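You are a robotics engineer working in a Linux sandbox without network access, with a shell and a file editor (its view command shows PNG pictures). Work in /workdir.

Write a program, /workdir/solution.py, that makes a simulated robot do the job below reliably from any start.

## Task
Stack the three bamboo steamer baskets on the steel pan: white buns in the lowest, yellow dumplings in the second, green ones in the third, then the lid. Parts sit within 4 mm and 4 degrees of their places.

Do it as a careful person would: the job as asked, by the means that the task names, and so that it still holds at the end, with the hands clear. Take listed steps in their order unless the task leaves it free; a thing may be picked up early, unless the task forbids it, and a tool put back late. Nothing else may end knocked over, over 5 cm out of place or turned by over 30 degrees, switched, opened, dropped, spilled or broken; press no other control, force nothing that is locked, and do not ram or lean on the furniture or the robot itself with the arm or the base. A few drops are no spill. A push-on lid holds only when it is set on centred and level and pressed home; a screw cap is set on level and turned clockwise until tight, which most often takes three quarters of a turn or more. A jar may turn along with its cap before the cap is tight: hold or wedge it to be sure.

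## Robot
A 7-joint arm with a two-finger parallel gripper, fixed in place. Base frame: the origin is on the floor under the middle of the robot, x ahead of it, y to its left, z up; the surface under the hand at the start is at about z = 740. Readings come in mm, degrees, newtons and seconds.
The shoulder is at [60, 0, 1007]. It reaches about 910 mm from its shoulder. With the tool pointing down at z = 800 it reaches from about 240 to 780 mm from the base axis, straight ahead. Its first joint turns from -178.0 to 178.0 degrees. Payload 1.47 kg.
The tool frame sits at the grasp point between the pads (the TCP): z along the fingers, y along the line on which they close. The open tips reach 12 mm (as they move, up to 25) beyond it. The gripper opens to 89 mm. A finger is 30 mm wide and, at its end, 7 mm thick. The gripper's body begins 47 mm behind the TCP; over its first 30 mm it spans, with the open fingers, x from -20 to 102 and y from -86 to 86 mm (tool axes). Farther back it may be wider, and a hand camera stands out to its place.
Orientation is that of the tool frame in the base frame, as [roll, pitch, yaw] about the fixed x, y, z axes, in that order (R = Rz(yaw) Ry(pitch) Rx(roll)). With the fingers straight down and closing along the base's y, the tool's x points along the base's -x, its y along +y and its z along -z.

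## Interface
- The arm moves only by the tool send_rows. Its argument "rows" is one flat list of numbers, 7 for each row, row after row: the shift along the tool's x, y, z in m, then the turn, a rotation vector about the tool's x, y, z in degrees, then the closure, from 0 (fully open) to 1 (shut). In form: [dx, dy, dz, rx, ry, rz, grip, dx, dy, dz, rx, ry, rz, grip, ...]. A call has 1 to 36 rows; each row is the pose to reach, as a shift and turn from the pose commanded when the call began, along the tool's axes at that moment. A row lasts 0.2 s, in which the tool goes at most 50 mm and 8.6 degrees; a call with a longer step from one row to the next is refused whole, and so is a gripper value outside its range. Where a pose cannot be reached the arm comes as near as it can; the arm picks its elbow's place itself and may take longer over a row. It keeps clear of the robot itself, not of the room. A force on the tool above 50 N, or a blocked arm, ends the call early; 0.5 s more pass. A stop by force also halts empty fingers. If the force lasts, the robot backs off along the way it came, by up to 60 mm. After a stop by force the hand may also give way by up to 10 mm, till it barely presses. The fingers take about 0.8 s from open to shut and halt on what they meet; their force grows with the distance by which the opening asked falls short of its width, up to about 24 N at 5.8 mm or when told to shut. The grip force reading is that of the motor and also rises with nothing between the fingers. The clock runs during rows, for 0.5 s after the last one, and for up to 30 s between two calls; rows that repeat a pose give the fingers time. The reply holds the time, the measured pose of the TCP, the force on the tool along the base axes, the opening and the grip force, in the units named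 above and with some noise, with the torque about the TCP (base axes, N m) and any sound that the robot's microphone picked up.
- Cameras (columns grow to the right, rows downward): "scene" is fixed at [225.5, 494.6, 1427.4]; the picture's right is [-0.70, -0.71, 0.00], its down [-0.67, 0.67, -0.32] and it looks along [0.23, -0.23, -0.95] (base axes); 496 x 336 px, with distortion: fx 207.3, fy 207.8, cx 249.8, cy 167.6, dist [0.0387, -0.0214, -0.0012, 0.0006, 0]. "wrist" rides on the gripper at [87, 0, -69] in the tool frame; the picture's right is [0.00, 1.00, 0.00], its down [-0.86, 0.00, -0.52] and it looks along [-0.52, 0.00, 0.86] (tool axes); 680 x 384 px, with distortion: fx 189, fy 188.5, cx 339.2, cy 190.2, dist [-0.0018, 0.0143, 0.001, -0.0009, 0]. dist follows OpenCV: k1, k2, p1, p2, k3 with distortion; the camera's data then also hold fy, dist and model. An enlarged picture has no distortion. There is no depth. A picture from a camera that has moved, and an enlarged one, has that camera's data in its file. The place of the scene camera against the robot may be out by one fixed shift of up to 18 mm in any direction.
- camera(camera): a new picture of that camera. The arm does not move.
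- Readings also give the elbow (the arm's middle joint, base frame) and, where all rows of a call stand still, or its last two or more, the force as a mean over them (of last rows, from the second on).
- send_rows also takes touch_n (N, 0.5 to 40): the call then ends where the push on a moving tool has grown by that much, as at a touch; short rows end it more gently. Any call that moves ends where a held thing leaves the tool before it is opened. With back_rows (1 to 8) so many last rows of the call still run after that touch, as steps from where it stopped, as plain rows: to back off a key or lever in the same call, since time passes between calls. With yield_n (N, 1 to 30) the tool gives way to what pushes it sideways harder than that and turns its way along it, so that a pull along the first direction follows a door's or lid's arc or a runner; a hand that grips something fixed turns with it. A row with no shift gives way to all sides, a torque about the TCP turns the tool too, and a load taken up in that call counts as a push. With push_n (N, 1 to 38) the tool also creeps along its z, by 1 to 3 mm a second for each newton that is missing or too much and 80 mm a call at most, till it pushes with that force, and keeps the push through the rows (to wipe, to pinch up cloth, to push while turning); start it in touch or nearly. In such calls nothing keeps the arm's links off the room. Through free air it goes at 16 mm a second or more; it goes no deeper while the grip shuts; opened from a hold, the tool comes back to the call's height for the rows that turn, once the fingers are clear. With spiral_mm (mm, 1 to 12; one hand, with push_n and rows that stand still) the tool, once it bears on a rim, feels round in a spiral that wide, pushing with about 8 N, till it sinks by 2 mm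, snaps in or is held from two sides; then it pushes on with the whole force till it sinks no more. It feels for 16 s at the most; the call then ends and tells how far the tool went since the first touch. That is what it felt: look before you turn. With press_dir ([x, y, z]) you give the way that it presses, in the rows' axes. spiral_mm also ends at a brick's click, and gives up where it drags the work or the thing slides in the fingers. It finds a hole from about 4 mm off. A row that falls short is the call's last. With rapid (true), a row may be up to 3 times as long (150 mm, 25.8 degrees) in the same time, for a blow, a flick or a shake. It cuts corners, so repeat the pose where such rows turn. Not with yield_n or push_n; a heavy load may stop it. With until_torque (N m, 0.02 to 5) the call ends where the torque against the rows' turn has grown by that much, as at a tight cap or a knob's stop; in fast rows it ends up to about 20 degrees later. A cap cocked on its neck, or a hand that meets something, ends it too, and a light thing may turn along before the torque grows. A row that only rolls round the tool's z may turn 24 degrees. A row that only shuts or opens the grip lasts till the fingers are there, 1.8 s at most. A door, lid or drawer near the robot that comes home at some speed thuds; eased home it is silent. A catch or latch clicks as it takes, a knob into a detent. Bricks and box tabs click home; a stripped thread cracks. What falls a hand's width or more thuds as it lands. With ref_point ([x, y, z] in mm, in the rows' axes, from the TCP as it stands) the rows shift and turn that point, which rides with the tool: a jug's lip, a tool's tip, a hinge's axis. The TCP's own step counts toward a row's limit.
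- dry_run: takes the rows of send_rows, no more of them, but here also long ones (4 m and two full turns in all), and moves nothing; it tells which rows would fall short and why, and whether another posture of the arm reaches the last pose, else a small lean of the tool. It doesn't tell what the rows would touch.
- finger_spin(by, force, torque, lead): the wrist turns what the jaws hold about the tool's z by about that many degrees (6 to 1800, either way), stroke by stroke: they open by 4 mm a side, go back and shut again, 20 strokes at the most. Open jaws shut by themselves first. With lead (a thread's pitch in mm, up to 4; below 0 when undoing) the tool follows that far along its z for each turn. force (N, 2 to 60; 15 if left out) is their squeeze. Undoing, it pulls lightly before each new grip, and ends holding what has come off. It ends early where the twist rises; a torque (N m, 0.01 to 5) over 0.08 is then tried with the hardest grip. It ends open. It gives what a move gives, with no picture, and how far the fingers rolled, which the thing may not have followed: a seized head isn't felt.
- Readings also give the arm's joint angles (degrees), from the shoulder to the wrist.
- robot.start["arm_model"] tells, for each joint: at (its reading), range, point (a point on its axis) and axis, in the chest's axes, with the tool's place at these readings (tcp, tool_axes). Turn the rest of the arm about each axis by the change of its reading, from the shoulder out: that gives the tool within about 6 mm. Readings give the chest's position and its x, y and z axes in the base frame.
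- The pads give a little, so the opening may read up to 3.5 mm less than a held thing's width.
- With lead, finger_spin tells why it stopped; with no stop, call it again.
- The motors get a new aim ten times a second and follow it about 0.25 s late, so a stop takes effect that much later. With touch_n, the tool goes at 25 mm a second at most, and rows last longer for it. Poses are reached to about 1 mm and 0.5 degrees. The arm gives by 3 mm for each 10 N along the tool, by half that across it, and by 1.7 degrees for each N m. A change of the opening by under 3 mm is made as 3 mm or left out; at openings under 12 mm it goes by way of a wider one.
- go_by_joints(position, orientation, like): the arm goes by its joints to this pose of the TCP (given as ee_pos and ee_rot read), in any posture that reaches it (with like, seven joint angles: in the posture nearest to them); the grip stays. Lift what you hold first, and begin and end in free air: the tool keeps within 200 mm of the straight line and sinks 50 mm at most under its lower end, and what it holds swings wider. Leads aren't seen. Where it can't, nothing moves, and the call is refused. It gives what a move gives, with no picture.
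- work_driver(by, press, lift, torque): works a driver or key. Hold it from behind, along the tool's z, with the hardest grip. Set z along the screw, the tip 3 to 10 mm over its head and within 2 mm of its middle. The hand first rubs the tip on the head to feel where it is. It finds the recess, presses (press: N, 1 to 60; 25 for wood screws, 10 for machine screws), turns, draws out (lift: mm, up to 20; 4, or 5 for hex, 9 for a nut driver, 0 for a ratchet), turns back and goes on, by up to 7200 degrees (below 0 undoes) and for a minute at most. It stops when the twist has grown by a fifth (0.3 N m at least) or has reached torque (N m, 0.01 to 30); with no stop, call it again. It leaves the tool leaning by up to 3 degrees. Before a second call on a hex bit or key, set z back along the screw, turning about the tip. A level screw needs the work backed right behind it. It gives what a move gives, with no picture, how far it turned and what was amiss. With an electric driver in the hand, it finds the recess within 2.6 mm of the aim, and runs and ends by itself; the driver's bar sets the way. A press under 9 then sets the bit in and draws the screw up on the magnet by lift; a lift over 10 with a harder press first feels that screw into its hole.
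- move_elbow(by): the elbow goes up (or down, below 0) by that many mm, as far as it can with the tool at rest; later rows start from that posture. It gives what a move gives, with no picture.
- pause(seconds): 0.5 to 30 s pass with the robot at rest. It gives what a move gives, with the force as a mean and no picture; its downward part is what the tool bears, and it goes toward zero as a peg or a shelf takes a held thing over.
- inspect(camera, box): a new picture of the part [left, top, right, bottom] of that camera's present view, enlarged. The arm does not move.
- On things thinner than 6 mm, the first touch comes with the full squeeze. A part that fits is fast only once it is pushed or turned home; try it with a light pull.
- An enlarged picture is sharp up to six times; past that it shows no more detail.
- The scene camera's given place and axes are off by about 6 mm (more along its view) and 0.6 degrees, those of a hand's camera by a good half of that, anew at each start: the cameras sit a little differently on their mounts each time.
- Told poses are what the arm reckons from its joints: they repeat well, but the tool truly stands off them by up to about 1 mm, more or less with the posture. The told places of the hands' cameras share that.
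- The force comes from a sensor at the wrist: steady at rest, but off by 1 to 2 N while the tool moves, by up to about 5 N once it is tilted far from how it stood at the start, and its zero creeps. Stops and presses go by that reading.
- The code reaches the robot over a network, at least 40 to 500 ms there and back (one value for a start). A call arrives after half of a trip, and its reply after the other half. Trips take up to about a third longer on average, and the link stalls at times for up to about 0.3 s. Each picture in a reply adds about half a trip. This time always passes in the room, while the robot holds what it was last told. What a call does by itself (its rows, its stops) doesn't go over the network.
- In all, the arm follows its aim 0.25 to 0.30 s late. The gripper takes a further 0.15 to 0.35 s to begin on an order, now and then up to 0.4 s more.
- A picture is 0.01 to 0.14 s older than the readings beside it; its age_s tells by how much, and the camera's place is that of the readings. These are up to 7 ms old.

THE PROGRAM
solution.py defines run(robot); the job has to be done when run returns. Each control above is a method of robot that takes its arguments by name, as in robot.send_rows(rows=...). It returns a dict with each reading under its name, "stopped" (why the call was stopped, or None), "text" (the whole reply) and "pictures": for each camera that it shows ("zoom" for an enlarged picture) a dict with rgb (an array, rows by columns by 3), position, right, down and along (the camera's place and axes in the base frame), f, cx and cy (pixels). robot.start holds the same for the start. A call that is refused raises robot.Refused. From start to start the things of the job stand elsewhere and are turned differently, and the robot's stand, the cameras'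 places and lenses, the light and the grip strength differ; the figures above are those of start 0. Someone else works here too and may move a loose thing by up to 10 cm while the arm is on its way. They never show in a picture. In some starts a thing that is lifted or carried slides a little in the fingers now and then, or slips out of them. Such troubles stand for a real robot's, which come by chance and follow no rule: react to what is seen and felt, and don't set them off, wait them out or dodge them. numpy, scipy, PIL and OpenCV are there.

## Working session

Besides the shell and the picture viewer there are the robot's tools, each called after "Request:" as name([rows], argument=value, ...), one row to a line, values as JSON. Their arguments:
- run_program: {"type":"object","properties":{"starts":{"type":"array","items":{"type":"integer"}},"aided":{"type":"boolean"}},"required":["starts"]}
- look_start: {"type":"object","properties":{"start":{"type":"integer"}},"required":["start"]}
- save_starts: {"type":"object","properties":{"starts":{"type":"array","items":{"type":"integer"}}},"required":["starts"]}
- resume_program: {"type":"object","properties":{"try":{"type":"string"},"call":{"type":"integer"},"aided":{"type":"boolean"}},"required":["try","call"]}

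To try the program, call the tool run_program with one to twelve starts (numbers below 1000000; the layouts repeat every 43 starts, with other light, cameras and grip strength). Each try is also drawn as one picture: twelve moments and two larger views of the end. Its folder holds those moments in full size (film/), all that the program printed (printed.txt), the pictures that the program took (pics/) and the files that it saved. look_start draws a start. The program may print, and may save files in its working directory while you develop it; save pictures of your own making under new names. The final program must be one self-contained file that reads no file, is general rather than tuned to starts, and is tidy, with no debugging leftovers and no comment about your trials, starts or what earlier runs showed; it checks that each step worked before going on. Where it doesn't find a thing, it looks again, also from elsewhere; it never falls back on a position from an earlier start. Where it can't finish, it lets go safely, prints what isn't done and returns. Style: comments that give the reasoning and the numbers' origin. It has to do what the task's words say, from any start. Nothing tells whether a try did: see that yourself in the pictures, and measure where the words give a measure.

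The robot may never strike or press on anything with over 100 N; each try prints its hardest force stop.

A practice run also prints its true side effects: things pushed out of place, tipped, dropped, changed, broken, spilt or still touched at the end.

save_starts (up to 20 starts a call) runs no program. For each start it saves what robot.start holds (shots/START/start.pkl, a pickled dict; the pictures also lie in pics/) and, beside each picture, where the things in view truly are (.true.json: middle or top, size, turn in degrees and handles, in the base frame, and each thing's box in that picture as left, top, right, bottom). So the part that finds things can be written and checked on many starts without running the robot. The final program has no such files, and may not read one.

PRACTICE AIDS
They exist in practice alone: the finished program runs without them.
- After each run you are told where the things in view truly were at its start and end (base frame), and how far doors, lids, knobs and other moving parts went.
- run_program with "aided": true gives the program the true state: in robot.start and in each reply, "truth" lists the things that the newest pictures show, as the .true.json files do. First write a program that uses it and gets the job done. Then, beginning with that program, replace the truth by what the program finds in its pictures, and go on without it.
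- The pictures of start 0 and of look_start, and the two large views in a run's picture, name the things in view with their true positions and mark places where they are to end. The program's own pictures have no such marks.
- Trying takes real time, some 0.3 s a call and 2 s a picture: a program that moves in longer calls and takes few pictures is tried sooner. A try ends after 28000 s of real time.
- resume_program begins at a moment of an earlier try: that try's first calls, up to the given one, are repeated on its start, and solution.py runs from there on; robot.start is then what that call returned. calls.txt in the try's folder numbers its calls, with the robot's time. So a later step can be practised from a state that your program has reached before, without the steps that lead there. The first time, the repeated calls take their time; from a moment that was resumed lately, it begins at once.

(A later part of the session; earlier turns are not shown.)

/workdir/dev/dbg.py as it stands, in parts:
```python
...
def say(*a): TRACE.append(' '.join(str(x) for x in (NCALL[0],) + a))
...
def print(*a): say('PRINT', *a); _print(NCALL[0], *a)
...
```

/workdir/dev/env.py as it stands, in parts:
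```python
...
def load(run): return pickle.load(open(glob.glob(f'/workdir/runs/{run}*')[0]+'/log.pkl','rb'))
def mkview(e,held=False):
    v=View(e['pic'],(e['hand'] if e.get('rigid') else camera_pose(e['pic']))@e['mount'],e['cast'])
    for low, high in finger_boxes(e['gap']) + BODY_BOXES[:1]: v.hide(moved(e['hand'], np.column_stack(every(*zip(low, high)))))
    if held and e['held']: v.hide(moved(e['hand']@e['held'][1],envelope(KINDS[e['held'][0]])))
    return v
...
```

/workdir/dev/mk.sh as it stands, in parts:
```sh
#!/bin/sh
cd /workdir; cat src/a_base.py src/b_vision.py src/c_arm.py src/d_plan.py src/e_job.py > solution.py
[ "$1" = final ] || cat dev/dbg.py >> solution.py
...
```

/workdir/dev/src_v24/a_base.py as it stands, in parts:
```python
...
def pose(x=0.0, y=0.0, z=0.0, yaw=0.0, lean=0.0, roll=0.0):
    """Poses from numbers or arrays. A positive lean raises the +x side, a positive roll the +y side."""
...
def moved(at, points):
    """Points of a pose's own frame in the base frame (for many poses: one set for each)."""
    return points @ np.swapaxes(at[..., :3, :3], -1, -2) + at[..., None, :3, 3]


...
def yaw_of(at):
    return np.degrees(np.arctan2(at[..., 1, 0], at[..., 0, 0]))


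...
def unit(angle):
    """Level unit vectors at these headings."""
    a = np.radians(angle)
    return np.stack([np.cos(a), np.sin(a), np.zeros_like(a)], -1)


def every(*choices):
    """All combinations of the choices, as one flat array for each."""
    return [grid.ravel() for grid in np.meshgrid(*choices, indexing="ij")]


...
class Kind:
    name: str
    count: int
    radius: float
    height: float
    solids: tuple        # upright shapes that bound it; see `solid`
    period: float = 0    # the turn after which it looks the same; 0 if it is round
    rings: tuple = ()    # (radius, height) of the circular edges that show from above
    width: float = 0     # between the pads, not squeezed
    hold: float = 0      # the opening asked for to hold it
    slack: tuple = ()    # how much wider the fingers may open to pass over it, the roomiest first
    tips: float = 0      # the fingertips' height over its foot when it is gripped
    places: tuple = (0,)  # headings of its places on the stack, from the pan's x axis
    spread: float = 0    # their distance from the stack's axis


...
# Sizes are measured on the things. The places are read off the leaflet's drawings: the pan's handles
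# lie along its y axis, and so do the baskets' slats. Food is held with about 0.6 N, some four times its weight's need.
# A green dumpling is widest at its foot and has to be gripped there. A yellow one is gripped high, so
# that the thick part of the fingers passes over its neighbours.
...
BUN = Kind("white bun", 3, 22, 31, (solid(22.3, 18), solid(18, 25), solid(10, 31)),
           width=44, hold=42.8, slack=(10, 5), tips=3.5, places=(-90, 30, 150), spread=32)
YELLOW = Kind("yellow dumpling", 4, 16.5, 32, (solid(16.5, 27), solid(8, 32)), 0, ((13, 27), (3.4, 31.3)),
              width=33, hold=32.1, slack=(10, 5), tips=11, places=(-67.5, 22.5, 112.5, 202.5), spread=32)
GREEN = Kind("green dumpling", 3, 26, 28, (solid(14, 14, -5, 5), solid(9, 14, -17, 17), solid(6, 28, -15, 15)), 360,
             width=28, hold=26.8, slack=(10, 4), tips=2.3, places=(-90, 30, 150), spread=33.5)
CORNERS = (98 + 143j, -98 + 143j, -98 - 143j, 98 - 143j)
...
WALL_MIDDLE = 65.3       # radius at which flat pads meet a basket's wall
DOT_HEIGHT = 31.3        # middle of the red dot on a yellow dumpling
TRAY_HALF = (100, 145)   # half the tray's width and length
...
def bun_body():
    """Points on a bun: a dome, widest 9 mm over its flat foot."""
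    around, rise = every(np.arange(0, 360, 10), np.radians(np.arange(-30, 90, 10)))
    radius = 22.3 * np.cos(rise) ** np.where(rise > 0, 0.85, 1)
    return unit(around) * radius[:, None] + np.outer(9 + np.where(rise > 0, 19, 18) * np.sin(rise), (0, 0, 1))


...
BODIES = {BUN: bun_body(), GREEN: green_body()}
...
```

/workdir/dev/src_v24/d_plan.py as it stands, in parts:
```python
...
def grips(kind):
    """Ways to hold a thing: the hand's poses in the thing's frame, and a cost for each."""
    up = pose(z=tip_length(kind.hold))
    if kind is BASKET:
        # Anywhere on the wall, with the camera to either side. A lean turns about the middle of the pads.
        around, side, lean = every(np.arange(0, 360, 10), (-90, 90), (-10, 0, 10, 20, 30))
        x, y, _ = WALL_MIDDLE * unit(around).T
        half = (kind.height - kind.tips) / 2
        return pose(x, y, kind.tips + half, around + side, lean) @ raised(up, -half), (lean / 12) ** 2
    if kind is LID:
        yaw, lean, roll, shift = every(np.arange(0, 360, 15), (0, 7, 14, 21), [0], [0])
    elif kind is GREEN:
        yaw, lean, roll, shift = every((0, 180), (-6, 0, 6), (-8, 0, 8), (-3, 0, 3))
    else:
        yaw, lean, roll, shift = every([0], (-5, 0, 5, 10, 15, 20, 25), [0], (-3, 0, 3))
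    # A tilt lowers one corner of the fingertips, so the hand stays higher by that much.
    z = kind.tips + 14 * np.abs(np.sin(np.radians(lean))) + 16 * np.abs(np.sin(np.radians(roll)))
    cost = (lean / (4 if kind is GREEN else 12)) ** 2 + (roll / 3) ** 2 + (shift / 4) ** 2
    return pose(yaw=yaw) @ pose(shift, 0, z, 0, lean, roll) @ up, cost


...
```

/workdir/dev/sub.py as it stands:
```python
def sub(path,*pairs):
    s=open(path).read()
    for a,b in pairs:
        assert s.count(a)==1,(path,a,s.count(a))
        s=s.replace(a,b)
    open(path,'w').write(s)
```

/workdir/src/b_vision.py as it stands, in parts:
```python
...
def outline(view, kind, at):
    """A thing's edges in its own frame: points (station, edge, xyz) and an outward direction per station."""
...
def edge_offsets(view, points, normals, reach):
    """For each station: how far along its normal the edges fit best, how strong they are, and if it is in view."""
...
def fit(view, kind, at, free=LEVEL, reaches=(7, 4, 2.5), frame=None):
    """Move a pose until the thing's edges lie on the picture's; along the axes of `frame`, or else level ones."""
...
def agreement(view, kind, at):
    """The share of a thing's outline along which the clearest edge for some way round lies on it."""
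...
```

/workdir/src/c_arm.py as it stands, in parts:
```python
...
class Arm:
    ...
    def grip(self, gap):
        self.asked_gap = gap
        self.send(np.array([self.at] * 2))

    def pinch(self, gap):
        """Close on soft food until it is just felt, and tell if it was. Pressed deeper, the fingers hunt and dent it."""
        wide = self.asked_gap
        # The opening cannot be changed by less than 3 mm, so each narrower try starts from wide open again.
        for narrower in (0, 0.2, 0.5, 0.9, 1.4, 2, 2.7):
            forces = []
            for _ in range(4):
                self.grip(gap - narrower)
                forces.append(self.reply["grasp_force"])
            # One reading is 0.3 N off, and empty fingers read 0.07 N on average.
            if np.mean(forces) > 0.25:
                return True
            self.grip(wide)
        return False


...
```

```bash
cd /workdir && cat src/e_job.py
```

```text
# ---------------------------------------------------------------- the job

class Job:
    SPARE_TRIES = 7      # for each step, on top of one for each thing
    HOVER = 18           # between the fingertips or the held thing and what they are about to go down on
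    CLOSE, HIGH = 190, 320   # the camera's height over what it looks at

    def __init__(self, robot):
        self.robot, self.arm = robot, Arm(robot)
        self.eyes, self.room = Eyes(robot, self.arm), Room(self.arm)
        self.held = None    # the thing in the hand, with its pose in the hand's frame
        self.origin = None  # the hand's pose where that thing was gripped
        self.tried = []     # the hand's poses in all grips of this step, so that one which failed is not repeated
        self.overlook = None  # the hand's pose from which the stack is judged
        self.height_error = 0.0  # how much too high the stack shows from there
        self.steps = [kind for food in FOODS for kind in (BASKET, food)] + [LID]

    def build(self):
        self.survey()
        while self.steps:
            self.do_step(self.steps[0])
            self.steps.pop(0)

    # ------------------------------------------------ getting about and looking

    def travel(self, goal):
        cargo = moved(self.held.at, envelope(self.held.kind)) if self.held else np.zeros((0, 3))
        self.arm.follow(self.room.route(goal, cargo), 25 if self.held else 35)
        if self.arm.distance_to(goal) > 5:
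            raise Again("the hand did not get there")

    def vantage(self, point, height):
        """A pose with the camera over a point, or as near to that as there is reach and room."""
        heading = self.arm.heading(pose(*point))
        turn, lean, back, higher = every(np.arange(-90, 91, 30), (14, 24), (0, 30, 60, 120, 200), (0, 60, 120))
        hands = pose(yaw=heading + turn, lean=lean)
        hands[:, :3, 3] = (point + np.outer(height + higher, (0, 0, 1)) - np.outer(back, unit(heading))
                           - hands[:, :3, :3] @ self.eyes.mount[:3, 3])
        cost = (self.room.awkwardness(hands, OPEN) + (back / 20) ** 2 + (higher / 40) ** 2 + lean / 20
                + np.abs(self.arm.twist(hands) - self.arm.twist(self.arm.at)) / 300)
        if not np.isfinite(cost.min()):
            raise Again("that spot cannot be looked at")
        return hands[cost.argmin()]

    def look_from(self, hand):
        self.arm.asked_gap = OPEN
        self.travel(hand)

    def look_down(self, point, height):
        self.look_from(self.vantage(point, height))

    def view(self, point=None, half=0, past_stack=True):
        """A view in which the held thing and, if the look goes past it, the stack count as hidden parts."""
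        view = self.eyes.view(point, half)
        if self.held:
            view.hide(moved(self.arm.measured @ self.held.at, envelope(self.held.kind)))
        for part in self.room.stack[1:] if past_stack else ():
            view.hide(moved(part.at, envelope(part.kind)))
        return view

    def notice(self, view, kind, point, half):
        """Put the loose things of a kind that show round a point on the map, and give them."""
        room, seen = self.room, []
        for at in find(view, kind, (*point[:2], COUNTER + TRAY_FLOOR * (kind in FOODS)), half):
            if kind in FOODS and not room.on_tray(at):
                at = refind(view, kind, raised(at, -TRAY_FLOOR))
            elif kind not in FOODS and view.grain(at[:3, 3]) > 1 and all(apart(at, t.at) > 12 for t in room.of(kind)):
                # From afar one round thing is easily taken for another, so a new one is checked enlarged.
                at = refind(self.view(at[:3, 3] + (0, 0, kind.height), 110), kind, at, 0.72)
            if at is not None and all(apart(at, part.at) > 60 for part in room.stack):
                seen.append(Thing(kind, at))
                room.add(seen[-1])
        # With more on the map than there can be, those that failed to show have been moved.
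        missed = [thing for thing in room.of(kind) if thing not in seen and apart(thing.at, pose(*point)) < half]
        for thing in missed[:max(len(room.of(kind)) - self.left(kind), 0)]:
            room.loose.remove(thing)
        return seen

    def left(self, kind):
        """How many things of a kind are not on the stack."""
        if kind in FOODS and kind not in self.steps:
            return 0
        return kind.count - sum(thing.kind is kind for thing in self.room.stack + self.room.on_top)

    def notice_food(self, point):
        """From above a point: put the tray and the food round it on the map."""
        view = self.view(point, 200)
        tray = find_tray(view, (*point[:2], COUNTER), 260)
        if tray is not None:
            self.room.add(Thing(TRAY, tray))
        return [thing for kind in FOODS if self.left(kind) for thing in self.notice(view, kind, point, 190)]

    def scan(self, point, for_food):
        """Map all that shows from high over a point of the counter."""
        self.look_down(point, self.HIGH)
        view = self.view()
        tray = find_tray(view, point, 500)
        if tray is not None:
            self.room.add(Thing(TRAY, tray))
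        for kind in (PAN, LID, BASKET):
            if self.left(kind):
                self.notice(view, kind, point, 450)
        if for_food:
            self.notice_food(point)

    def spots(self, near):
        """Points all over the known part of the counter, from this one outwards."""
        x, y = every(np.arange(-900, 901, 50), np.arange(-900, 901, 50))
        grid, visited = np.column_stack([x + self.arm.shoulder[0], y + self.arm.shoulder[1], COUNTER + 0 * x]), []
        distance = np.hypot(x, y)
        while True:
            options = grid[(self.room.outside(grid) == 0) & (distance > 330)]
            for spot in visited:
                options = options[np.linalg.norm(options - spot, axis=1) > 180]
            if not len(options):
                return
            visited.append(options[np.linalg.norm(options[:, :2] - near[:2], axis=1).argmin()])
            yield visited[-1]

    def search(self, kind, near, least=1):
        """Look from one spot after another until so many things of a kind are on the map."""
        for spot in self.spots(near):
            if len(self.room.of(kind)) >= least:
                return
            try:
                self.scan(spot, kind in FOODS)
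            except Again as why:
                print(f"Looking for a {kind.name}: {why}")
        if not self.room.of(kind):
            raise Trouble(f"no {kind.name} is to be seen")

    def fetch(self, kind):
        """A loose thing of this kind, freshly seen from above; the farthest first, as it needs the best place."""
        near = self.room.stack[0].at[:3, 3] if self.room.stack else self.arm.at[:3, 3]
        for _ in range(6):
            self.search(kind, near)
            thing = max(self.room.of(kind), key=lambda thing: apart(thing.at, pose(*self.arm.shoulder)))
            near = thing.at[:3, 3]
            if kind in FOODS:
                point = self.room.of(TRAY)[0].at[:3, 3] if self.room.on_tray(thing.at) else near
                self.look_down(point, self.HIGH)
                seen = [other for other in self.notice_food(point) if other.kind is kind]
                if seen:
                    return max(seen, key=lambda thing: apart(thing.at, pose(*self.arm.shoulder)))
            else:
                point = near + (0, 0, kind.rings[0][1])
                self.look_down(point, self.CLOSE)
                view = self.view(point, 125)
                for found in self.notice(view, kind, point, 25):
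                    found.at = with_heading(view, kind, found.at)
                    return found
            if thing in self.room.loose:
                self.room.loose.remove(thing)
            self.scan(np.r_[near[:2], COUNTER], kind in FOODS)
        raise Trouble(f"no {kind.name} shows clearly")

    # ------------------------------------------------ getting ready

    def survey(self):
        """Find everything, beginning where the scene camera shows the blue tray."""
        picture = self.robot.start["pictures"]["scene"]
        plan = Plan(View(picture, camera_pose(picture), colour_cast(picture)), np.r_[self.arm.shoulder[:2], COUNTER], 900, 4)
        patches = plan.blobs(is_blue(plan.colours), 15e3, 80e3)
        point = max(patches, key=len).mean(0) if patches else np.r_[self.arm.at[:2, 3], COUNTER]
        self.room.widen(point + 100 * unit(np.arange(0, 360, 30)))
        self.scan(point, True)
        self.search(YELLOW, point, 3)
        for kind in (PAN, LID, BASKET):
            self.search(kind, self.middle_of(PAN, LID, BASKET), kind.count)
        self.feel_counter()
        self.calibrate()
        self.scan(self.middle_of(PAN, LID, BASKET), False)
        self.stand_on(self.fetch(PAN))

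    def middle_of(self, *kinds):
        things = [thing for thing in self.room.loose if thing.kind in kinds] or self.room.loose
        return np.r_[np.mean([thing.at[:2, 3] for thing in things], 0), COUNTER]

    def feel_counter(self):
        """The told height can be 3 mm off, which is more than the fingertips have to spare. One light touch tells."""
        room, arm, middle = self.room, self.arm, self.middle_of(PAN, TRAY)
        x, y = every(*(np.arange(-250, 251, 20) + middle[:2, None]))
        hands = pose(x, y, COUNTER + tip_length(GREEN.hold), arm.heading(pose(x, y)))
        tips = hands[:, None, :3, 3] * (1, 1, 0)
        cost = (room.awkwardness(hands, GREEN.hold) + np.maximum(40 - room.clearance(tips, None), 0) / 3
                + room.outside(tips[:, 0]) + [100 * room.on_tray(hand) for hand in hands]
                + apart(hands, pose(*middle)) / 100)
        arm.asked_gap = GREEN.hold
        for _ in range(4):
            hand = hands[cost.argmin()]
            self.travel(raised(hand, 62))
            short = arm.feel_down(hand, 6)
            touched = arm.reply["stopped"]
            arm.rise(62)
            if touched and abs(short) < 5:
                arm.sag += short
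                arm.note(arm.reply)
                return
            cost += 100 * (apart(hands, hand) < 80)
        print("The counter's height is uncertain.")

    def calibrate(self):
        """The camera sits up to 6 mm off its told place. The yellow dumplings' red dots serve as marks to find that."""
        for _ in range(3):
            dots = np.array([thing.at[:3, 3] for thing in self.room.of(YELLOW)]) + (0, 0, DOT_HEIGHT)
            middle = dots.mean(0)
            heading, distance = self.arm.heading(pose(*middle)), apart(pose(*middle), pose(*self.arm.shoulder))
            x, y, _ = self.arm.shoulder + unit(heading) * min(distance, 620)
            sightings = []
            for twist, lean, height in ((-120, 0, 150), (0, 0, 150), (120, 0, 150), (0, 0, 250), (0, 30, 170)):
                self.travel(pose(x, y, COUNTER + height, heading + twist, lean))
                view = self.view(middle, np.linalg.norm(dots - middle, axis=1).max() + 30)
                plan = Plan(view, middle, 160, 0.5)
                found = np.array([blob.mean(0) for blob in plan.blobs(is_dot(plan.colours), 15, 110)]).reshape(-1, 3)
                which, match = np.nonzero(np.linalg.norm(dots[:, None] - found, axis=2) < 20)
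                sightings.append((self.arm.measured, view.picture, which, view.project(found[match])))
            if all(len(which) for _, _, which, _ in sightings[:3]) and self.eyes.calibrate(sightings, dots) < 0.7:
                return
            self.scan(np.r_[middle[:2], COUNTER], True)
            self.search(YELLOW, middle)
        print("The camera's calibration is uncertain.")

    def stand_on(self, pan):
        """Make the pan the foot of the stack. The leaflet draws it with its -y handle towards the cook."""
        if (np.linalg.inv(pan.at) @ pose(*self.arm.shoulder))[1, 3] > 0:
            pan.at = pan.at @ pose(yaw=180)
        self.room.loose.remove(pan)
        self.room.stack = [pan]
        self.choose_overlook()

    # ------------------------------------------------ the stack

    def choose_overlook(self):
        """The arm stands up to 1 mm off, depending on its posture. So all levels are judged from one and the same."""
        self.overlook = self.vantage(self.room.stack[0].at[:3, 3] + (0, 0, STACK_HEIGHT), 140)

    def seat(self, kind):
        """The frame in which a thing's places on the stack are given."""
        pan, top = self.room.stack[0], self.room.stack[-1]
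        # Up to 1 mm of the play in each joint is used to keep the stack on the pan's axis.
        xy = top.at[:2, 3] + (pan.at - top.at)[:2, 3] / max(apart(pan.at, top.at), 1)
        return pose(*xy, top.at[2, 3] + (BASKET_FLOOR if kind in FOODS else top.kind.height - NEST), yaw_of(pan.at))

    def rim(self):
        top = self.room.stack[-1]
        return top.at[:3, 3] + (0, 0, top.kind.height)

    def stack_offset(self, view):
        """How far the stack's top shows from where it is on the map, or None if it is not about there."""
        top = self.room.stack[-1]
        at = refind(view, top.kind, top.at)
        return None if at is None or apart(at, top.at) > 6 else (at - top.at)[:3, 3]

    def shift_stack(self, by):
        for thing in self.room.stack + self.room.on_top:
            thing.at = pose(*by) @ thing.at

    def recover_stack(self):
        """Find the stack again after it has been moved."""
        top = self.room.stack[-1]
        for spot in self.spots(self.rim()):
            self.look_down(np.r_[spot[:2], self.rim()[2]], 260)
            for at in find(self.view(past_stack=False), top.kind, np.r_[spot[:2], top.at[2, 3]], 160):
                self.shift_stack(at[:3, 3] - top.at[:3, 3])
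                pan = self.room.stack[0]
                self.look_down(moved(pan.at, np.array([[0, -90, PAN.height]]))[0], self.CLOSE + 50)
                yaw = yaw_of(with_heading(self.view(pan.at[:3, 3], 140), PAN, pan.at))
                pan.at = pan.at @ pose(yaw=wrap(yaw - yaw_of(pan.at), 180))
                self.choose_overlook()
                return
        raise Trouble("the stack is not to be seen")

    def review(self, kind):
        """Look down on the stack and note the things of this step that rest on it."""
        self.room.on_top = self.room.on_top if kind in FOODS else self.room.on_top[:1]
        for _ in range(3):
            self.look_from(self.overlook)
            view = self.view(self.rim(), 125, past_stack=False)
            if kind not in FOODS:
                for at in find(view, kind, self.seat(kind)[:3, 3], 20):
                    at = raised(fit(view, kind, at, RAISED, (4, 2.5)), -self.height_error)
                    self.room.on_top = [Thing(kind, with_heading(view, kind, at))]
                    return
            offset = self.stack_offset(view)
            if offset is not None:
                self.shift_stack(offset)
                top = self.room.stack[-1]
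                self.height_error = (fit(view, top.kind, top.at, RAISED, (4, 2.5)) - top.at)[2, 3]
                found = find(view, kind, self.seat(kind)[:3, 3], 45) if kind in FOODS else []
                self.room.on_top = [Thing(kind, at) for at in found if apart(at, self.seat(kind)) < 55]
                return
            self.recover_stack()
        raise Trouble("the top of the stack does not show clearly")

    def miss(self, thing, place):
        """How far a thing is from a place, as a share of the 4 mm and 4 degrees allowed."""
        kind, seat = thing.kind, self.seat(thing.kind)
        own = pose(*kind.spread * unit(place), place + 90 * (kind is GREEN))
        # It has to sit right both on the part under it and over the pan.
        aside = max(apart(thing.at, pose(*part.at[:3, 3], yaw_of(seat)) @ own)
                    for part in (self.room.stack[0], self.room.stack[-1]))
        turn = abs(wrap(yaw_of(thing.at) - yaw_of(seat @ own), kind.period)) if kind.period else 0
        return max(aside, abs(thing.at[2, 3] - seat[2, 3]), turn) / 4

    def do_step(self, kind):
        """Bring things of a kind to the stack, and put right those that sit badly, until all its places are filled."""
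        tries, self.tried = len(kind.places) + self.SPARE_TRIES, []
        for attempt in range(tries + 1):
            try:
                self.review(kind)
                # Until the tries run short, a margin is kept for the camera's error and for what goes on a basket.
                allowed = 1 if attempt >= tries - 3 else 0.6 if kind is BASKET else 0.8
                free = [p for p in kind.places if all(self.miss(thing, p) > allowed for thing in self.room.on_top)]
                astray = [t for t in self.room.on_top if all(self.miss(t, p) > allowed for p in kind.places)]
                if not free:
                    if kind not in FOODS:
                        part = self.room.on_top.pop()
                        self.room.stack.append(Thing(kind, pose(*part.at[:2, 3], self.seat(kind)[2, 3], yaw_of(part.at))))
                    self.room.on_top = []
                    return
                if attempt < tries:
                    self.take(astray[0] if astray else self.fetch(kind), free)
                    self.put(free)
            except Again as why:
                print(f"{kind.name}: {why}; trying again")
                self.let_go()
        raise Trouble(f"the {kind.name} does not get into its place")

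    # ------------------------------------------------ taking and putting

    def staging(self, kind, hands):
        """Where the hand waits before it goes down. A basket or the lid would hide the stack, so it stays back."""
        if kind in FOODS:
            return raised(hands, BASKET.height - BASKET_FLOOR + self.HOVER)
        back = np.broadcast_to(np.eye(4), hands.shape).copy()
        back[..., :3, 3] = -50 * unit(yaw_of(hands)) + (0, 0, NEST + self.HOVER)
        return back @ hands

    def putting_costs(self, kind, places, ways, without=None):
        """The settings at these places, and the cost of each setting (rows) in each way of holding (columns)."""
        own, cost = settings(kind, places)
        hands = (self.seat(kind) @ own)[:, None] @ ways
        via = self.staging(kind, hands)
        over = raised(hands, max((via - hands)[..., 2, 3].max(), self.retreat(kind)))
        return own, cost[:, None] + self.room.awkwardness(hands, kind.width + kind.slack[-1], (via, over), without)

    def retreat(self, kind):
        """How far the open hand has to rise to be clear of a thing on the stack."""
        return (BASKET.height - BASKET_FLOOR if kind in FOODS else kind.height) - kind.tips + 7

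    def take(self, thing, places):
        """Grip a thing in the way that suits both its place and the one that it is going to."""
        kind, room, arm = thing.kind, self.room, self.arm
        ways, cost = grips(kind)
        # In a basket there is little room, so the hand may come down off centre and draw the food in as it closes.
        cramped = kind in FOODS and thing in room.on_top
        yaw, aside = every([0] if kind.period else np.arange(0, 360, 15), (-3, -1.5, 0, 1.5, 3) if cramped else [0])
        turns = pose(yaw=yaw) @ pose(y=aside)
        hands = (thing.at @ turns)[:, None] @ ways
        lift = (BASKET.height - BASKET_FLOOR if cramped else kind.height) - kind.tips + self.HOVER
        cost = cost + self.putting_costs(kind, places, ways, thing)[1].min(0) + (aside[:, None] / 1.5) ** 2
        for earlier in self.tried:
            cost += 8 * (np.linalg.norm((hands - earlier) @ (80, 0, 0, 1), axis=-1) < 15)
        total = np.array([cost + room.awkwardness(hands, kind.width + slack, [raised(hands, lift)], thing) + 1.5 * i
                          for i, slack in enumerate(kind.slack)])
        opening, turn, way = np.unravel_index(total.argmin(), total.shape)
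        if not total.min() < 150:
            raise Trouble(f"there is no way to grip the {kind.name}")
        hand = hands[turn, way]
        self.tried.append(hand)
        arm.asked_gap = kind.width + kind.slack[opening]
        self.travel(raised(hand, lift))
        if thing in room.loose:
            # A last look, from the posture of the grip: someone may have moved it while the arm was on its way.
            view = self.view(thing.at[:3, 3] + (0, 0, kind.height / 2), kind.radius + 25)
            at = refind(view, kind, thing.at)
            if at is None or apart(at, thing.at) > 6 or abs(wrap(yaw_of(at) - yaw_of(thing.at))) > 8:
                raise Again("it is no longer where it was")
            hand = at @ turns[turn] @ ways[way]
            self.travel(raised(hand, lift))
        if arm.feel_down(hand) > 2.5:
            raise Again("the fingers met something on the way down")
        if kind in FOODS:
            gripped = arm.pinch(kind.hold)
        else:
            arm.grip(kind.hold)
            gripped = abs(arm.gap - kind.width) < 3.5
        if not gripped:
            arm.grip(kind.width + kind.slack[-1])
            raise Again("the fingers did not close on it")
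        for things in (room.loose, room.on_top):
            if thing in things:
                things.remove(thing)
        # The fingers centre the thing between them; in the other directions it stays where it was.
        drift = (np.linalg.inv(arm.measured) @ hand)[:3, 3] * (1, 0, 1)
        self.held, self.origin = Thing(kind, pose(*drift) @ np.linalg.inv(ways[way])), arm.at

    def check_hold(self):
        """Make sure that the thing is still in the hand, and measure how a basket or the lid hangs in it."""
        kind, hand = self.held.kind, self.arm.measured
        at = hand @ self.held.at
        view = self.eyes.view(None if kind not in FOODS else at[:3, 3] + (0, 0, kind.height / 2), 50)
        if not (looks_like(view, kind, at) if kind in FOODS else abs(self.arm.gap - kind.width) < 3.5):
            self.held = None
            raise Again("it is not in the fingers")
        # A tilt is hard to see from here, so it is assumed only if a plain shift does not explain the picture.
        for free, least in () if kind in FOODS else ((SLID, 0.8), (SWUNG, 0.65)):
            fits = [fit(view, kind, raised(at, -slid), free, frame=hand) for slid in (0, 4, 8)]
            shares = [agreement(view, kind, now) for now in fits]
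            if max(shares) > least:
                self.held.at = np.linalg.inv(hand) @ fits[np.argmax(shares)]
                return

    def put(self, places):
        """Set the held thing down in the best of these places."""
        kind, arm = self.held.kind, self.arm
        for _ in range(4):
            own, cost = self.putting_costs(kind, places, np.linalg.inv(self.held.at)[None])
            if not cost.min() < 150:
                raise Again("its place cannot be reached in this grip")
            place = self.seat(kind) @ own[cost.argmin()]
            planned = place @ np.linalg.inv(self.held.at)
            self.travel(self.staging(kind, planned))
            self.check_hold()
            offset = self.stack_offset(self.view(self.rim(), 95, past_stack=False))
            if offset is None:
                raise Again("the stack is no longer where it was")
            # A small offset is the arm's own in this posture. A larger one means that the stack has moved.
            if np.linalg.norm(offset) > 3:
                self.shift_stack(offset)
            hand = pose(*offset) @ place @ np.linalg.inv(self.held.at)
            if apart(hand, planned) < 6:
                break
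        arm.follow([arm.line(raised(hand, self.staging(kind, hand)[2, 3] - hand[2, 3]))], 15)
        # Food is let go just over the slats. A basket or the lid goes down until it bears.
        if arm.feel_down(hand, 0 if kind in FOODS else 3) > 14:
            raise Again("it met something on the way down")
        self.room.on_top.append(Thing(kind, arm.measured @ self.held.at))
        self.release()

    def release(self):
        kind, self.held = self.held.kind, None
        self.arm.grip(kind.width + kind.slack[-1])
        self.arm.rise(self.retreat(kind))

    def let_go(self):
        """Get the hand empty and free: what it holds goes back to where it was taken from."""
        try:
            if self.held:
                self.check_hold()
                self.travel(raised(self.origin, 60))
                self.arm.feel_down(self.origin)
        except Again as why:
            print(f"Putting it back: {why}")
        if self.held:
            thing = Thing(self.held.kind, self.arm.measured @ self.held.at)
            if thing.at[2, 3] < COUNTER + 10:
                self.room.add(thing)
            self.release()
        else:
            self.arm.rise(50)


def run(robot):
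    job = Job(robot)
    try:
        job.build()
        print("Done: the steamer is stacked and closed.")
    except (Trouble, Again, robot.Refused) as why:
        print(f"Stopped: {why}. Not done: {', '.join(kind.name for kind in job.steps)}.")
        job.let_go()
```

```bash
cd /workdir && cat dev/dbg.py dev/env.py dev/t23.py dev/grips.sh dev/t21.py dev/sub.py; ls dev runs | head -150
```

```text
# ---- development only
import pickle, time, traceback
np.set_printoptions(precision=1, suppress=True, linewidth=200)
NAMES = {PAN: 'pan', BASKET: 'basket', LID: 'lid', BUN: 'bun', YELLOW: 'open', GREEN: 'cres', TRAY: 'tray'}
LOG = []; TRUTH = [None]; NCALL = [0]; TRACE = []
class Proxy:
    def __init__(s, r): s._r = r; s.start = r.start; s.Refused = r.Refused; TRUTH[0] = r.start.get('truth')
    def __getattr__(s, n):
        f = getattr(s._r, n)
        def g(**k):
            r = f(**k); NCALL[0] += 1
            if r.get('truth') is not None: TRUTH[0] = r['truth']; watch(r['truth'])
            if r.get('stopped') and 'as much as' not in r['stopped']: say('STOP', r['stopped'], r.get('force'), r.get('finger_gap'))
            if n == 'send_rows' and any(w in r['text'] for w in ('short', 'sound', 'heard', 'thud')): say('TEXT', r['text'].replace('\n', ' | ')[:600])
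            return r
        return g
SEEN = []
def watch(T):
    j = JOB[0]
    for t in T:
        if not any(n in t['name'] for n in NAMES.values()): continue
        c = np.array(t['centre'])
        if j and j.held and NAMES[j.held.kind] in t['name'] and np.linalg.norm(c - moved(j.arm.measured @ j.held.at, np.array([[0, 0, j.held.kind.height / 2]]))[0]) < 40: continue
        if j and j.held and NAMES[j.held.kind] in t['name'] and c[2] > 775 and np.linalg.norm(c[:2] - j.room.stack[0].at[:2, 3]) > 200: continue
        if any(u['name'] == t['name'] and np.linalg.norm(c - u['centre']) < 4 and abs(u['tilt'] - t['tilt']) < 5 for u in SEEN): continue
        SEEN.append(t)
        if NCALL[0] > 3 and not (j.held and NAMES[j.held.kind] in t['name']) and (not j.room.stack or t['tilt'] > 2 or np.linalg.norm(c[:2] - j.room.stack[0].at[:2, 3]) > 45 or 'pan' in t['name']): say('NEW', t['name'], t['centre'], 'yaw', t['yaw'], 'tilt', t['tilt'])
def say(*a): TRACE.append(' '.join(str(x) for x in (NCALL[0],) + a))
def err(kind, at):
    T = [t for t in TRUTH[0] or [] if NAMES[kind] in t['name']]
    if not T: return ''
    c = moved(at, np.array([[0, 0, kind.height / 2]]))[0]
    t = min(T, key=lambda t: np.linalg.norm(c - t['centre']))
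    return 'err %s yaw %.1f tilt %.1f/%s' % (c - t['centre'], wrap(yaw_of(at) - t['yaw'], kind.period) if kind.period else 0, tilt_of(at), t['tilt'])
def hook(cls, name, before=None, after=None):
    f = getattr(cls, name)
    def g(s, *a, **k):
        if before: before(s, *a, **k)
        r = f(s, *a, **k)
        if after: after(s, r, *a, **k)
        return r
    setattr(cls, name, g)
def rel(s, t):
    k = t.kind; p = min(k.places, key=lambda p: s.miss(t, p)); q = numbers(np.linalg.inv(s.seat(k) @ pose(*k.spread * unit(p), p)) @ t.at)
    return 'rad %.1f tan %.1f dz %.1f turn %.1f pan %.1f' % (*q[:3], wrap(q[3] - 90 * (k is GREEN), k.period) if k.period else 0, apart(s.seat(k), s.room.stack[0].at))
hook(Job, 'stack_offset', after=lambda s, r, v: say('  offset', r, 'raised', (fit(v, s.room.stack[-1].kind, s.room.stack[-1].at, RAISED) - s.room.stack[-1].at)[:3, 3]) if s.held else None)
def hn(arm): q = numbers(arm.measured); return '%s tw %.0f st %.0f' % (q, arm.twist(arm.measured), arm.stretch(arm.measured))
hook(Eyes, 'view', after=lambda s, v, *a, **k: LOG.append(dict(call=NCALL[0], pic=v.picture, hand=s.arm.measured, gap=s.arm.gap, cast=s.cast, mount=s.mount, rigid=True, truth=TRUTH[0], args=a, held=JOB[0].held and (NAMES[JOB[0].held.kind], JOB[0].held.at), who=[f.name for f in traceback.extract_stack()[-6:-2]])))
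hook(Eyes, 'calibrate', after=lambda s, r, si, d: say('cal', [len(x[2]) for x in si], 'miss %.2f' % r, numbers(np.linalg.inv(s.told_mount) @ s.mount).round(2).tolist(), 'cast', (s.cast * 100)))
hook(Job, 'scan', after=lambda s, r, p, f: say('scan', p, [(NAMES[t.kind], *t.at[:2, 3].round().astype(int).tolist()) for t in s.room.loose]))
hook(Job, 'fetch', after=lambda s, t, k: say('fetch', NAMES[k], numbers(t.at)[:4], err(k, t.at)))
hook(Job, 'review', after=lambda s, r, k: say('review', NAMES[k], 'top', err(s.room.stack[-1].kind, s.room.stack[-1].at), *['\n     miss %s %.1f %s %s' % (NAMES[k], 4 * min(s.miss(t, p) for p in k.places), rel(s, t), err(k, t.at)) for t in s.room.on_top]))
hook(Job, 'take', after=lambda s, r, t, p: say('took', NAMES[t.kind], hn(s.arm), 'gap', s.arm.gap, 'F', s.arm.reply['grasp_force']))
hook(Arm, 'pinch', after=lambda s, r, g: say('  pinch', r, 'asked %.1f' % s.asked_gap, s.gap, s.reply['grasp_force']))
hook(Job, 'check_hold', after=lambda s, r: say('hold', s.arm.gap, s.arm.reply['grasp_force'], err(s.held.kind, s.arm.measured @ s.held.at)))
hook(Arm, 'feel_down', after=lambda s, r, g, f=0: say('  down short %.1f' % r, 'touch' if s.reply['stopped'] else '', s.reply['force'], hn(s), 'xy %.1f' % apart(s.measured, g)))
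JOB = [None]
hook(Job, 'build', before=lambda s: JOB.__setitem__(0, s))
_run = run; _print = print
def print(*a): say('PRINT', *a); _print(NCALL[0], *a)
def run(robot):
    t0 = time.time(); c0 = time.process_time()
    try: _run(Proxy(robot))
    except Exception: print(traceback.format_exc())
    finally:
        _print('calls', NCALL[0], 'pics', len(LOG), 'real %.0f cpu %.0f' % (time.time() - t0, time.process_time() - c0))
        open('trace.txt', 'w').write('\n'.join(TRACE) + '\n'); pickle.dump(LOG, open('log.pkl', 'wb'))
import sys,time,pickle,glob
exec(''.join(open(f'/workdir/src/{n}.py').read() for n in ('a_base','b_vision','c_arm','d_plan','e_job')))
np.set_printoptions(precision=1,suppress=True,linewidth=200)
NAMES = {PAN: 'pan', BASKET: 'basket', LID: 'lid', BUN: 'bun', YELLOW: 'open', GREEN: 'cres', TRAY: 'tray'}
KINDS={v:k for k,v in NAMES.items()}
def load(run): return pickle.load(open(glob.glob(f'/workdir/runs/{run}*')[0]+'/log.pkl','rb'))
def mkview(e,held=False):
    v=View(e['pic'],(e['hand'] if e.get('rigid') else camera_pose(e['pic']))@e['mount'],e['cast'])
    for low, high in finger_boxes(e['gap']) + BODY_BOXES[:1]: v.hide(moved(e['hand'], np.column_stack(every(*zip(low, high)))))
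    if held and e['held']: v.hide(moved(e['hand']@e['held'][1],envelope(KINDS[e['held'][0]])))
    return v
def montage(ims,cols,name='/workdir/dev/z.png',w=680,h=385):
    ims=[cv2.resize(im,(w,h),interpolation=cv2.INTER_AREA) for im in ims]
    while len(ims)%cols: ims.append(0*ims[0])
    cv2.imwrite(name,np.vstack([np.hstack(ims[i:i+cols]) for i in range(0,len(ims),cols)])[...,::-1])
exec(open('dev/env.py').read())
np.set_printoptions(precision=2)
if len(sys.argv)>1: exec(sys.argv[1])
R={}
for d in sorted(glob.glob('runs/039_*')+glob.glob('runs/022_*')):
    L=pickle.load(open(d+'/log.pkl','rb')); Q={}
    for e in L:
        who=e['who'][-2]
        if who not in('take','put') or not e['truth']: continue
        v=mkview(e,True); H=pose(yaw=yaw_of(e['hand']))[:3,:2]
        if who=='take':
            T=[t for t in e['truth'] if np.linalg.norm(np.array(e['args'][0])-t['centre'])<8 and t['centre'][2]<765 and t['tilt']<3]
            if not T: continue
            t=T[0]; k=[KINDS[n] for n in KINDS if n in t['name']]
            if not k or k[0] not in FOODS: continue
            k=k[0]; a=pose(*t['centre'][:2],744,t['yaw']); g=fit(v,k,a,TURNED if k is GREEN else LEVEL); own,n=outline(v,k,g); o,_,s=edge_offsets(v,moved(g,own),n@g[:3,:3].T,2.5)
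            Q.setdefault(k.name,[]).append([*(g-a)[:3,3]@H,np.median(o[s]),agreement(v,k,g)])
        elif KINDS[e['held'][0]] in FOODS:
            z=786+49*FOODS.index(KINDS[e['held'][0]]); T=[t for t in e['truth'] if 'basket' in t['name'] and abs(t['centre'][2]-z-28)<4]
            if not T: continue
            a=pose(*T[0]['centre'][:2],z); g=fit(v,BASKET,a); r=fit(v,BASKET,g,RAISED)
            Q.setdefault('level',[]).append([*(g-a)[:3,3]@H,0,agreement(v,BASKET,g)]); Q.setdefault('raised',[]).append([*(r-a)[:3,3]@H,(r-a)[2,3],0])
    print(d[5:],' '.join('%s %.1f'%(k[:5],np.mean(x,0)[0]) for k,x in sorted(Q.items())),'dz %.1f'%np.mean(Q['raised'],0)[2])
    for k,x in Q.items(): R.setdefault(k,[]).extend(x)
for k,x in R.items(): print(k,len(x),np.mean(x,0),np.std(x,0),'min agree %.2f'%np.min(x,0)[3])
for d in "$@"; do echo "== $d"; grep -E "pinch|took|^[0-9]+ hold|not in the f|STOP" $d/trace.txt | tr -d '[]' | awk '/pinch/{a=$5; next} /took/{if($3!="basket"&&$3!="lid"){printf "\n%s %s z%.1f lean%.0f roll%.0f a%s g%s", $1,$3,$6,$8,$9,a,$15; p=1}else p=0; next} /hold/{if(p)printf " ok(%s %s %s tilt %s)",$6,$7,$8,$12; next} /STOP/{printf " STOP@%s",$1; next} {printf " LOST"}'; echo; done
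import re,glob,sys,numpy as np
np.set_printoptions(precision=1,suppress=True,linewidth=200)
# first placements: the miss that the review reports, turned into the hand's frame
ALL={}
for d in sorted(sum([glob.glob(f'runs/{a}*') for a in sys.argv[1:]],[])):
    lines=open(d+'/trace.txt').read().split('\n'); out={}; prev=[]; state=None
    for i,l in enumerate(lines):
        f=l.replace('[',' ').replace(']',' ').split()
        if len(f)>2 and f[1]=='took': kind=f[2]; fresh=float(f[5])<800; state='took'; lean=float(f[7])
        elif len(f)>2 and f[1]=='down' and state=='took':
            n=re.findall(r'\[([^\]]*)\]',l)[1].split(); hand=np.array(n,float); state='put'
        elif len(f)>2 and f[1]=='PRINT': state=None
        elif len(f)>2 and f[1]=='review':
            cur=[]
            for m in lines[i+1:i+6]:
                if not m.startswith('     miss'): break
                g=m.split(); cur.append((float(g[4]),float(g[6]),float(g[10])))
            if state=='put' and fresh and kind in('bun','open','cres') and cur:
                new=max(cur,key=lambda c:min([np.hypot(c[0]-p[0],c[1]-p[1]) for p in prev] or [0]))
                out.setdefault(kind,[]).append((hand,new,lean))
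            prev=cur; state=None
    pan=[l for l in lines if 'fetch pan' in l][0].replace('[',' ').replace(']',' ').split(); P=np.array(pan[3:5],float); s=d[5:]
    for k,v in out.items():
        s+='  '+k
        for hand,new,lean in v:
            places={'bun':(-90,30,150),'cres':(-90,30,150),'open':(-67.5,22.5,112.5,202.5)}[k]; a=np.degrees(np.arctan2(*(hand[:2]-P)[::-1])); a=min([p-7 for p in places],key=lambda p:abs((p-a+180)%360-180))
            e=(new[0]+1j*new[1])*np.exp(1j*np.radians(a-hand[3])); s+=' %.1f,%.1f'%(e.real,e.imag); ALL.setdefault(k,[]).append((e.real,e.imag,new[0],new[1],new[2],abs(e)))
    print(s)
for k,v in ALL.items(): v=np.array(v); print(k,len(v),'x y rad tan turn dist: mean',v.mean(0),'sd',v.std(0),'>3.2:',(v[:,5]>3.2).sum())
def sub(path,*pairs):
    s=open(path).read()
    for a,b in pairs:
        assert s.count(a)==1,(path,a,s.count(a))
        s=s.replace(a,b)
    open(path,'w').write(s)
dev:
A.pkl
M.pkl
common.py
conv.py
dbg.py
e1.py
e10.py
e11.py
e12.py
e13.py
e14.py
e15.py
e16.py
e17.py
e18.py
e19.py
e2.py
e3.py
e4.py
e5.py
e6.py
e7.py
e8.py
e9.py
env.py
grips.sh
lay.py
lay2.py
leaf.png
lib0.py
lib1.py
m0.png
m1.png
m2.png
m3.png
mk.sh
mont.py
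mz.py
p1.py
p2.py
p3.py
p4.py
rect.py
rect2.py
show.py
src_v21
src_v22
src_v23
src_v24
sub.py
surv.py
t1.py
t10.py
t11.py
t12.py
t13.py
t14.py
t15.py
t16.py
t17.py
t18.py
t19.py
t2.py
t20.py
t21.py
t22.py
t23.py
t3.py
t4.py
t5.py
t6.py
t7.py
t8.py
t9.py
v1.py
v2.py
v3.py
v4.py
v5.py
z.png
z2.png

runs:
002_start1
005_start21
006_start17
007_start17
008_start17
009_start17
010_start17
011_start17
012_start11
012_start18
012_start21
012_start3
012_start7
012_start9
013_start17
014_start0
015_start0
016_start0
017_start0
017_start36
017_start42
017_start9
018_start0
019_start0
020_start0
021_start15
021_start18
021_start21
021_start33
021_start6
021_start9
022_start1
022_start10
022_start2
022_start4
022_start5
022_start6
022_start8
022_start9
023_start5
023_start8
024_start1
024_start4
024_start5
024_start9
025_start5
026_start5
027_start5
028_start5
029_start5
030_start5
031_start4
031_start5
032_start4
032_start5
032_start9
033_start4
033_start5
033_start9
034_start4
034_start5
034_start9
035_start4
035_start9
036_start4
036_start9
```

```bash
cd /workdir && cp -r src dev/src_v25 && cat > dev/t24.py <<'EOF'
exec(open('dev/env.py').read())
np.set_printoptions(precision=2)
E=[]
for d in sorted(glob.glob('runs/039_*')+glob.glob('runs/022_*')):
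    L=pickle.load(open(d+'/log.pkl','rb'))
    for e in L:
        who=e['who'][-2]
        if who!='take' or not e['truth']: continue
        T=[t for t in e['truth'] if np.linalg.norm(np.array(e['args'][0])-t['centre'])<8 and t['centre'][2]<765 and t['tilt']<3]
        if T and 'bun' in T[0]['name']: E.append((mkview(e,True),pose(*T[0]['centre'][:2],744),pose(yaw=yaw_of(e['hand']))[:3,:2]))
print(len(E))
def body(R,eq,top,p):
    around, rise = every(np.arange(0, 360, 10), np.radians(np.arange(-30, 90, 10)))
    radius = R * np.cos(rise) ** np.where(rise > 0, p, 1)
    return unit(around) * radius[:, None] + np.outer(eq + np.where(rise > 0, top-eq, 2*eq) * np.sin(rise), (0, 0, 1))
for R,eq,top,p in [(22.3,9,28,.85),(23,9,28,.85),(23,9,29,.85),(23,10,29,.85),(23,8,29,.85),(22.7,9,30,.85),(22.7,10,30,.85),(22.7,9,30,.7),(23,9,31,.85),(22.7,11,30,.85)]:
    BODIES[BUN]=body(R,eq,top,p); Q=[]
    for v,a,H in E:
        g=fit(v,BUN,a); own,n=outline(v,BUN,g); o,_,s=edge_offsets(v,moved(g,own),n@g[:3,:3].T,2.5)
        Q.append([*(g-a)[:3,3]@H,np.median(o[s]),np.std(o[s]),agreement(v,BUN,g)])
    print(R,eq,top,p,np.mean(Q,0),np.std(Q,0),np.min(Q,0)[4])
EOF
python3 dev/t24.py
```

```text
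63
22.3 9 28 0.85 [-0.68 -0.05  0.87  0.12  0.99] [1.02 0.9  0.25 0.05 0.04] 0.7361111111111112
23 9 28 0.85 [-0.75 -0.05  0.25  0.12  1.  ] [1.03 0.9  0.26 0.05 0.01] 0.9583333333333334
23 9 29 0.85 [-0.6  -0.05  0.15  0.12  1.  ] [1.02 0.9  0.25 0.05 0.01] 0.9444444444444444
23 10 29 0.85 [-0.36 -0.05  0.05  0.12  1.  ] [1.01 0.9  0.26 0.04 0.01] 0.9444444444444444
23 8 29 0.85 [-0.83 -0.05  0.24  0.13  1.  ] [1.03 0.91 0.25 0.05 0.01] 0.9166666666666666
22.7 9 30 0.85 [-0.4  -0.05  0.31  0.15  1.  ] [1.01 0.9  0.25 0.06 0.01] 0.9305555555555556
22.7 10 30 0.85 [-0.17 -0.05  0.24  0.14  1.  ] [1.01 0.9  0.25 0.06 0.01] 0.9305555555555556
22.7 9 30 0.7 [-0.13 -0.05  0.14  0.2   1.  ] [1.01 0.9  0.27 0.09 0.01] 0.9305555555555556
23 9 31 0.85 [-0.27 -0.05 -0.05  0.17  1.  ] [1.01 0.9  0.27 0.07 0.01] 0.9305555555555556
22.7 11 30 0.85 [ 0.06 -0.05  0.13  0.15  1.  ] [1.01 0.9  0.26 0.06 0.01] 0.9166666666666666
```

```bash
cd /workdir && cat dev/e19.py | head -70; head -c 5000 runs/043_start4/printed.txt
```

```text
def run(robot):
    job=Job(robot); arm=job.arm; out=[]; rng=np.random.default_rng(int(abs(robot.start['ee_pos'][0])*10)); DATA=[]
    np.set_printoptions(precision=1, suppress=True, linewidth=200)
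    job.survey(); job.putting_costs=lambda k,p,w,t=None:(None,np.zeros((1,len(w))))
    job.look_down(job.room.of(TRAY)[0].at[:3,3],320); job.notice_food(job.room.of(TRAY)[0].at[:3,3])
    class Stop(Exception): pass
    def stop(g): raise Stop()
    arm.pinch=stop
    for kind,holds in CONDS.items():
      things=sorted(job.room.of(kind),key=lambda t:rng.random())
      for thing,hold in zip(things,holds):
        job.tried=[]
        try: job.take(thing,kind.places)
        except (Again,Trouble) as e: out.append(f'{e}'); job.let_go(); continue
        except Stop: pass
        base=arm.at; wide=kind.width+9; c=pose(*thing.at[:3,3])
        def near(): return min([t for t in robot.camera(camera='wrist')['truth'] if t['name'].split()[-1] in ('bun','dumpling')],key=lambda t:np.linalg.norm(np.array(t['centre'])[:2]-base[:2,3]))
        line=[]; y0=0
        for k,turn in enumerate(rng.uniform(-8,8,8)*(kind is not GREEN)):
            arm.follow([arm.line(c@pose(yaw=turn)@np.linalg.inv(c)@base)],6)
            F=[]; ev=False; t0=arm.reply['time_s']
            for i in range(3):
                arm.grip(hold); F.append(arm.reply['grasp_force']); ev|=bool(arm.reply['stopped']) or F[-1]>4
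                if i==0: t=arm.reply['time_s']-t0
            y1=0; h=yaw_of(arm.measured)
            line.append('%s%.1f/%.1f'%('*'*(ev or t>2.05),arm.gap,np.mean(F))); y0=y1
            arm.grip(wide)
        out.append(f'{kind.name} {thing.at[:2,3].round()} {hold}: '+' '.join(line))
        arm.rise(45)
    print('\n'.join(out))
CONDS={BUN:(42.1,41.6,41.1),YELLOW:(31.6,31.3,31.0,30.5),GREEN:(26.5,26.2,25.8)}
white bun [296. 653.] 42.1: 42.5/1.0 42.5/0.3 42.8/0.6 *42.5/0.4 42.5/0.6 42.8/0.8 42.8/0.5 42.8/0.3
white bun [368. 629.] 41.6: 42.1/0.6 *42.1/0.7 *42.5/0.3 41.8/0.9 42.1/0.6 *41.8/0.6 42.1/1.0 *42.1/0.4
white bun [294. 728.] 41.1: *41.0/0.2 41.8/1.2 *41.8/1.4 41.8/0.9 *41.0/0.8 41.8/0.8 *41.8/1.7 *41.8/1.1
yellow dumpling [237. 608.] 31.6: 31.7/1.0 32.0/0.8 32.4/0.7 31.7/0.7 32.0/0.7 32.0/0.6 31.7/0.8 *31.7/0.6
yellow dumpling [229. 680.] 31.3: *31.7/0.6 31.7/1.0 31.7/0.1 31.7/0.1 *31.7/0.1 32.0/0.6 31.3/0.4 31.7/0.6
yellow dumpling [176. 643.] 31.0: 31.7/1.0 31.3/0.4 31.7/1.0 31.7/0.9 31.3/0.9 31.3/0.7 31.7/0.8 31.3/0.8
yellow dumpling [304. 581.] 30.5: *31.0/0.6 31.0/0.5 31.3/0.2 30.2/0.5 30.2/1.1 *31.0/0.8 31.3/0.8 31.0/0.0
green dumpling [239. 541.] 26.5: *25.9/0.1 25.9/0.1 25.9/0.0 25.9/0.0 25.9/0.0 25.9/0.0 *25.9/0.1 25.9/0.1
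green dumpling [132. 586.] 26.2: *26.3/0.8 *26.3/0.1 26.3/0.0 26.3/0.1 26.3/0.0 26.3/0.1 26.3/0.0 26.3/0.1
green dumpling [180. 515.] 25.8: 25.9/0.8 26.3/1.1 25.2/1.7 26.3/1.2 *25.2/1.5 *25.6/0.5 25.6/0.0 25.6/0.1
```

```bash
cd /workdir && python3 - <<'EOF'
exec(open('dev/sub.py').read())
sub('src/a_base.py',
 ("""    hold: float = 0      # the opening asked for to hold it
""","""    hold: float = 0      # the opening asked for to hold it
    squeeze: float = 0   # the least force (N) with which food is safely held
"""),
 ("""# lie along its y axis, and so do the baskets' slats. Food is held with about 0.6 N, some four times its weight's need.
""","""# lie along its y axis, and so do the baskets' slats. Food is held with under 1 N, far from the 7 N that dent it.
"""),
 ("width=44, hold=42.8, slack=(10, 5), tips=3.5,","width=44, hold=42.1, squeeze=0.6, slack=(10, 5), tips=2.5,"),
 ("width=33, hold=32.1, slack","width=33, hold=31.7, squeeze=0.4, slack"),
 ("width=28, hold=26.8, slack","width=28, hold=26.9, squeeze=0.25, slack"),
 ("""DOT_HEIGHT = 31.3 ""","""BUN_WAIST = 9            # height at which a bun is widest
DOT_HEIGHT = 31.3 """),
 ('''"""Points on a bun: a dome, widest 9 mm over its flat foot."""''','''"""Points on a bun, a dome on a flat foot, sized to its outline in pictures."""'''),
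 ("radius = 22.3 * np.cos(rise)","radius = 23 * np.cos(rise)"),
 ("np.outer(9 + np.where(rise > 0, 19, 18) * np.sin(rise), (0, 0, 1))","np.outer(11 + np.where(rise > 0, 18.5, 22) * np.sin(rise), (0, 0, 1))"),
)
sub('src/c_arm.py',
 ('''    def pinch(self, gap):
        """Close on soft food until it is just felt, and tell if it was. Pressed deeper, the fingers hunt and dent it."""
        wide = self.asked_gap
        # The opening cannot be changed by less than 3 mm, so each narrower try starts from wide open again.
        for narrower in (0, 0.2, 0.5, 0.9, 1.4, 2, 2.7):
            forces = []
            for _ in range(4):
                self.grip(gap - narrower)
                forces.append(self.reply["grasp_force"])
            # One reading is 0.3 N off, and empty fingers read 0.07 N on average.
            if np.mean(forces) > 0.25:
                return True
''','''    def pinch(self, gap, force):
        """Close on soft food no deeper than this force needs, and tell if it is reached."""
        wide = self.asked_gap
        # The opening cannot be changed by less than 3 mm, so each narrower try starts from wide open again.
        for narrower in (0, 0.3, 0.6, 1, 1.5, 2.1, 2.8):
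            # One reading is 0.3 N off, so six are averaged. While the fingers still hunt, theirs do not count.
            forces = []
            for _ in range(20):
                self.grip(gap - narrower)
                calm = not self.reply["stopped"] and self.reply["grasp_force"] < 3
                forces = forces + [self.reply["grasp_force"]] if calm else []
                if len(forces) == 6:
                    break
            if forces and np.mean(forces) > force:
                return True
'''))
sub('src/d_plan.py',
 ("every([0], (-5, 0, 5, 10, 15, 20, 25), [0], (-3, 0, 3))","every([0], (-5, 0, 5, 10, 15, 20, 25), [0], (-3, 0, 3, 6, 9))"),
 ("""(roll / 3) ** 2 + (shift / 4) ** 2
""","""(roll / 3) ** 2 + (shift / 4.5) ** 2
    if kind is BUN:
        # The pads have to reach some 5 mm past its widest part, or it slips out under them.
        past = (BUN_WAIST - z) * np.cos(np.radians(lean)) + shift * np.sin(np.radians(lean))
        cost += (np.maximum(5.5 - past, 0) / 1.2) ** 2
"""))
sub('src/e_job.py',("arm.pinch(kind.hold)","arm.pinch(kind.hold, kind.squeeze)"))
sub('dev/dbg.py',("after=lambda s, r, g: say('  pinch'","after=lambda s, r, g, f: say('  pinch'"))
EOF
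sh dev/mk.sh
```

```text
1410 solution.py
```

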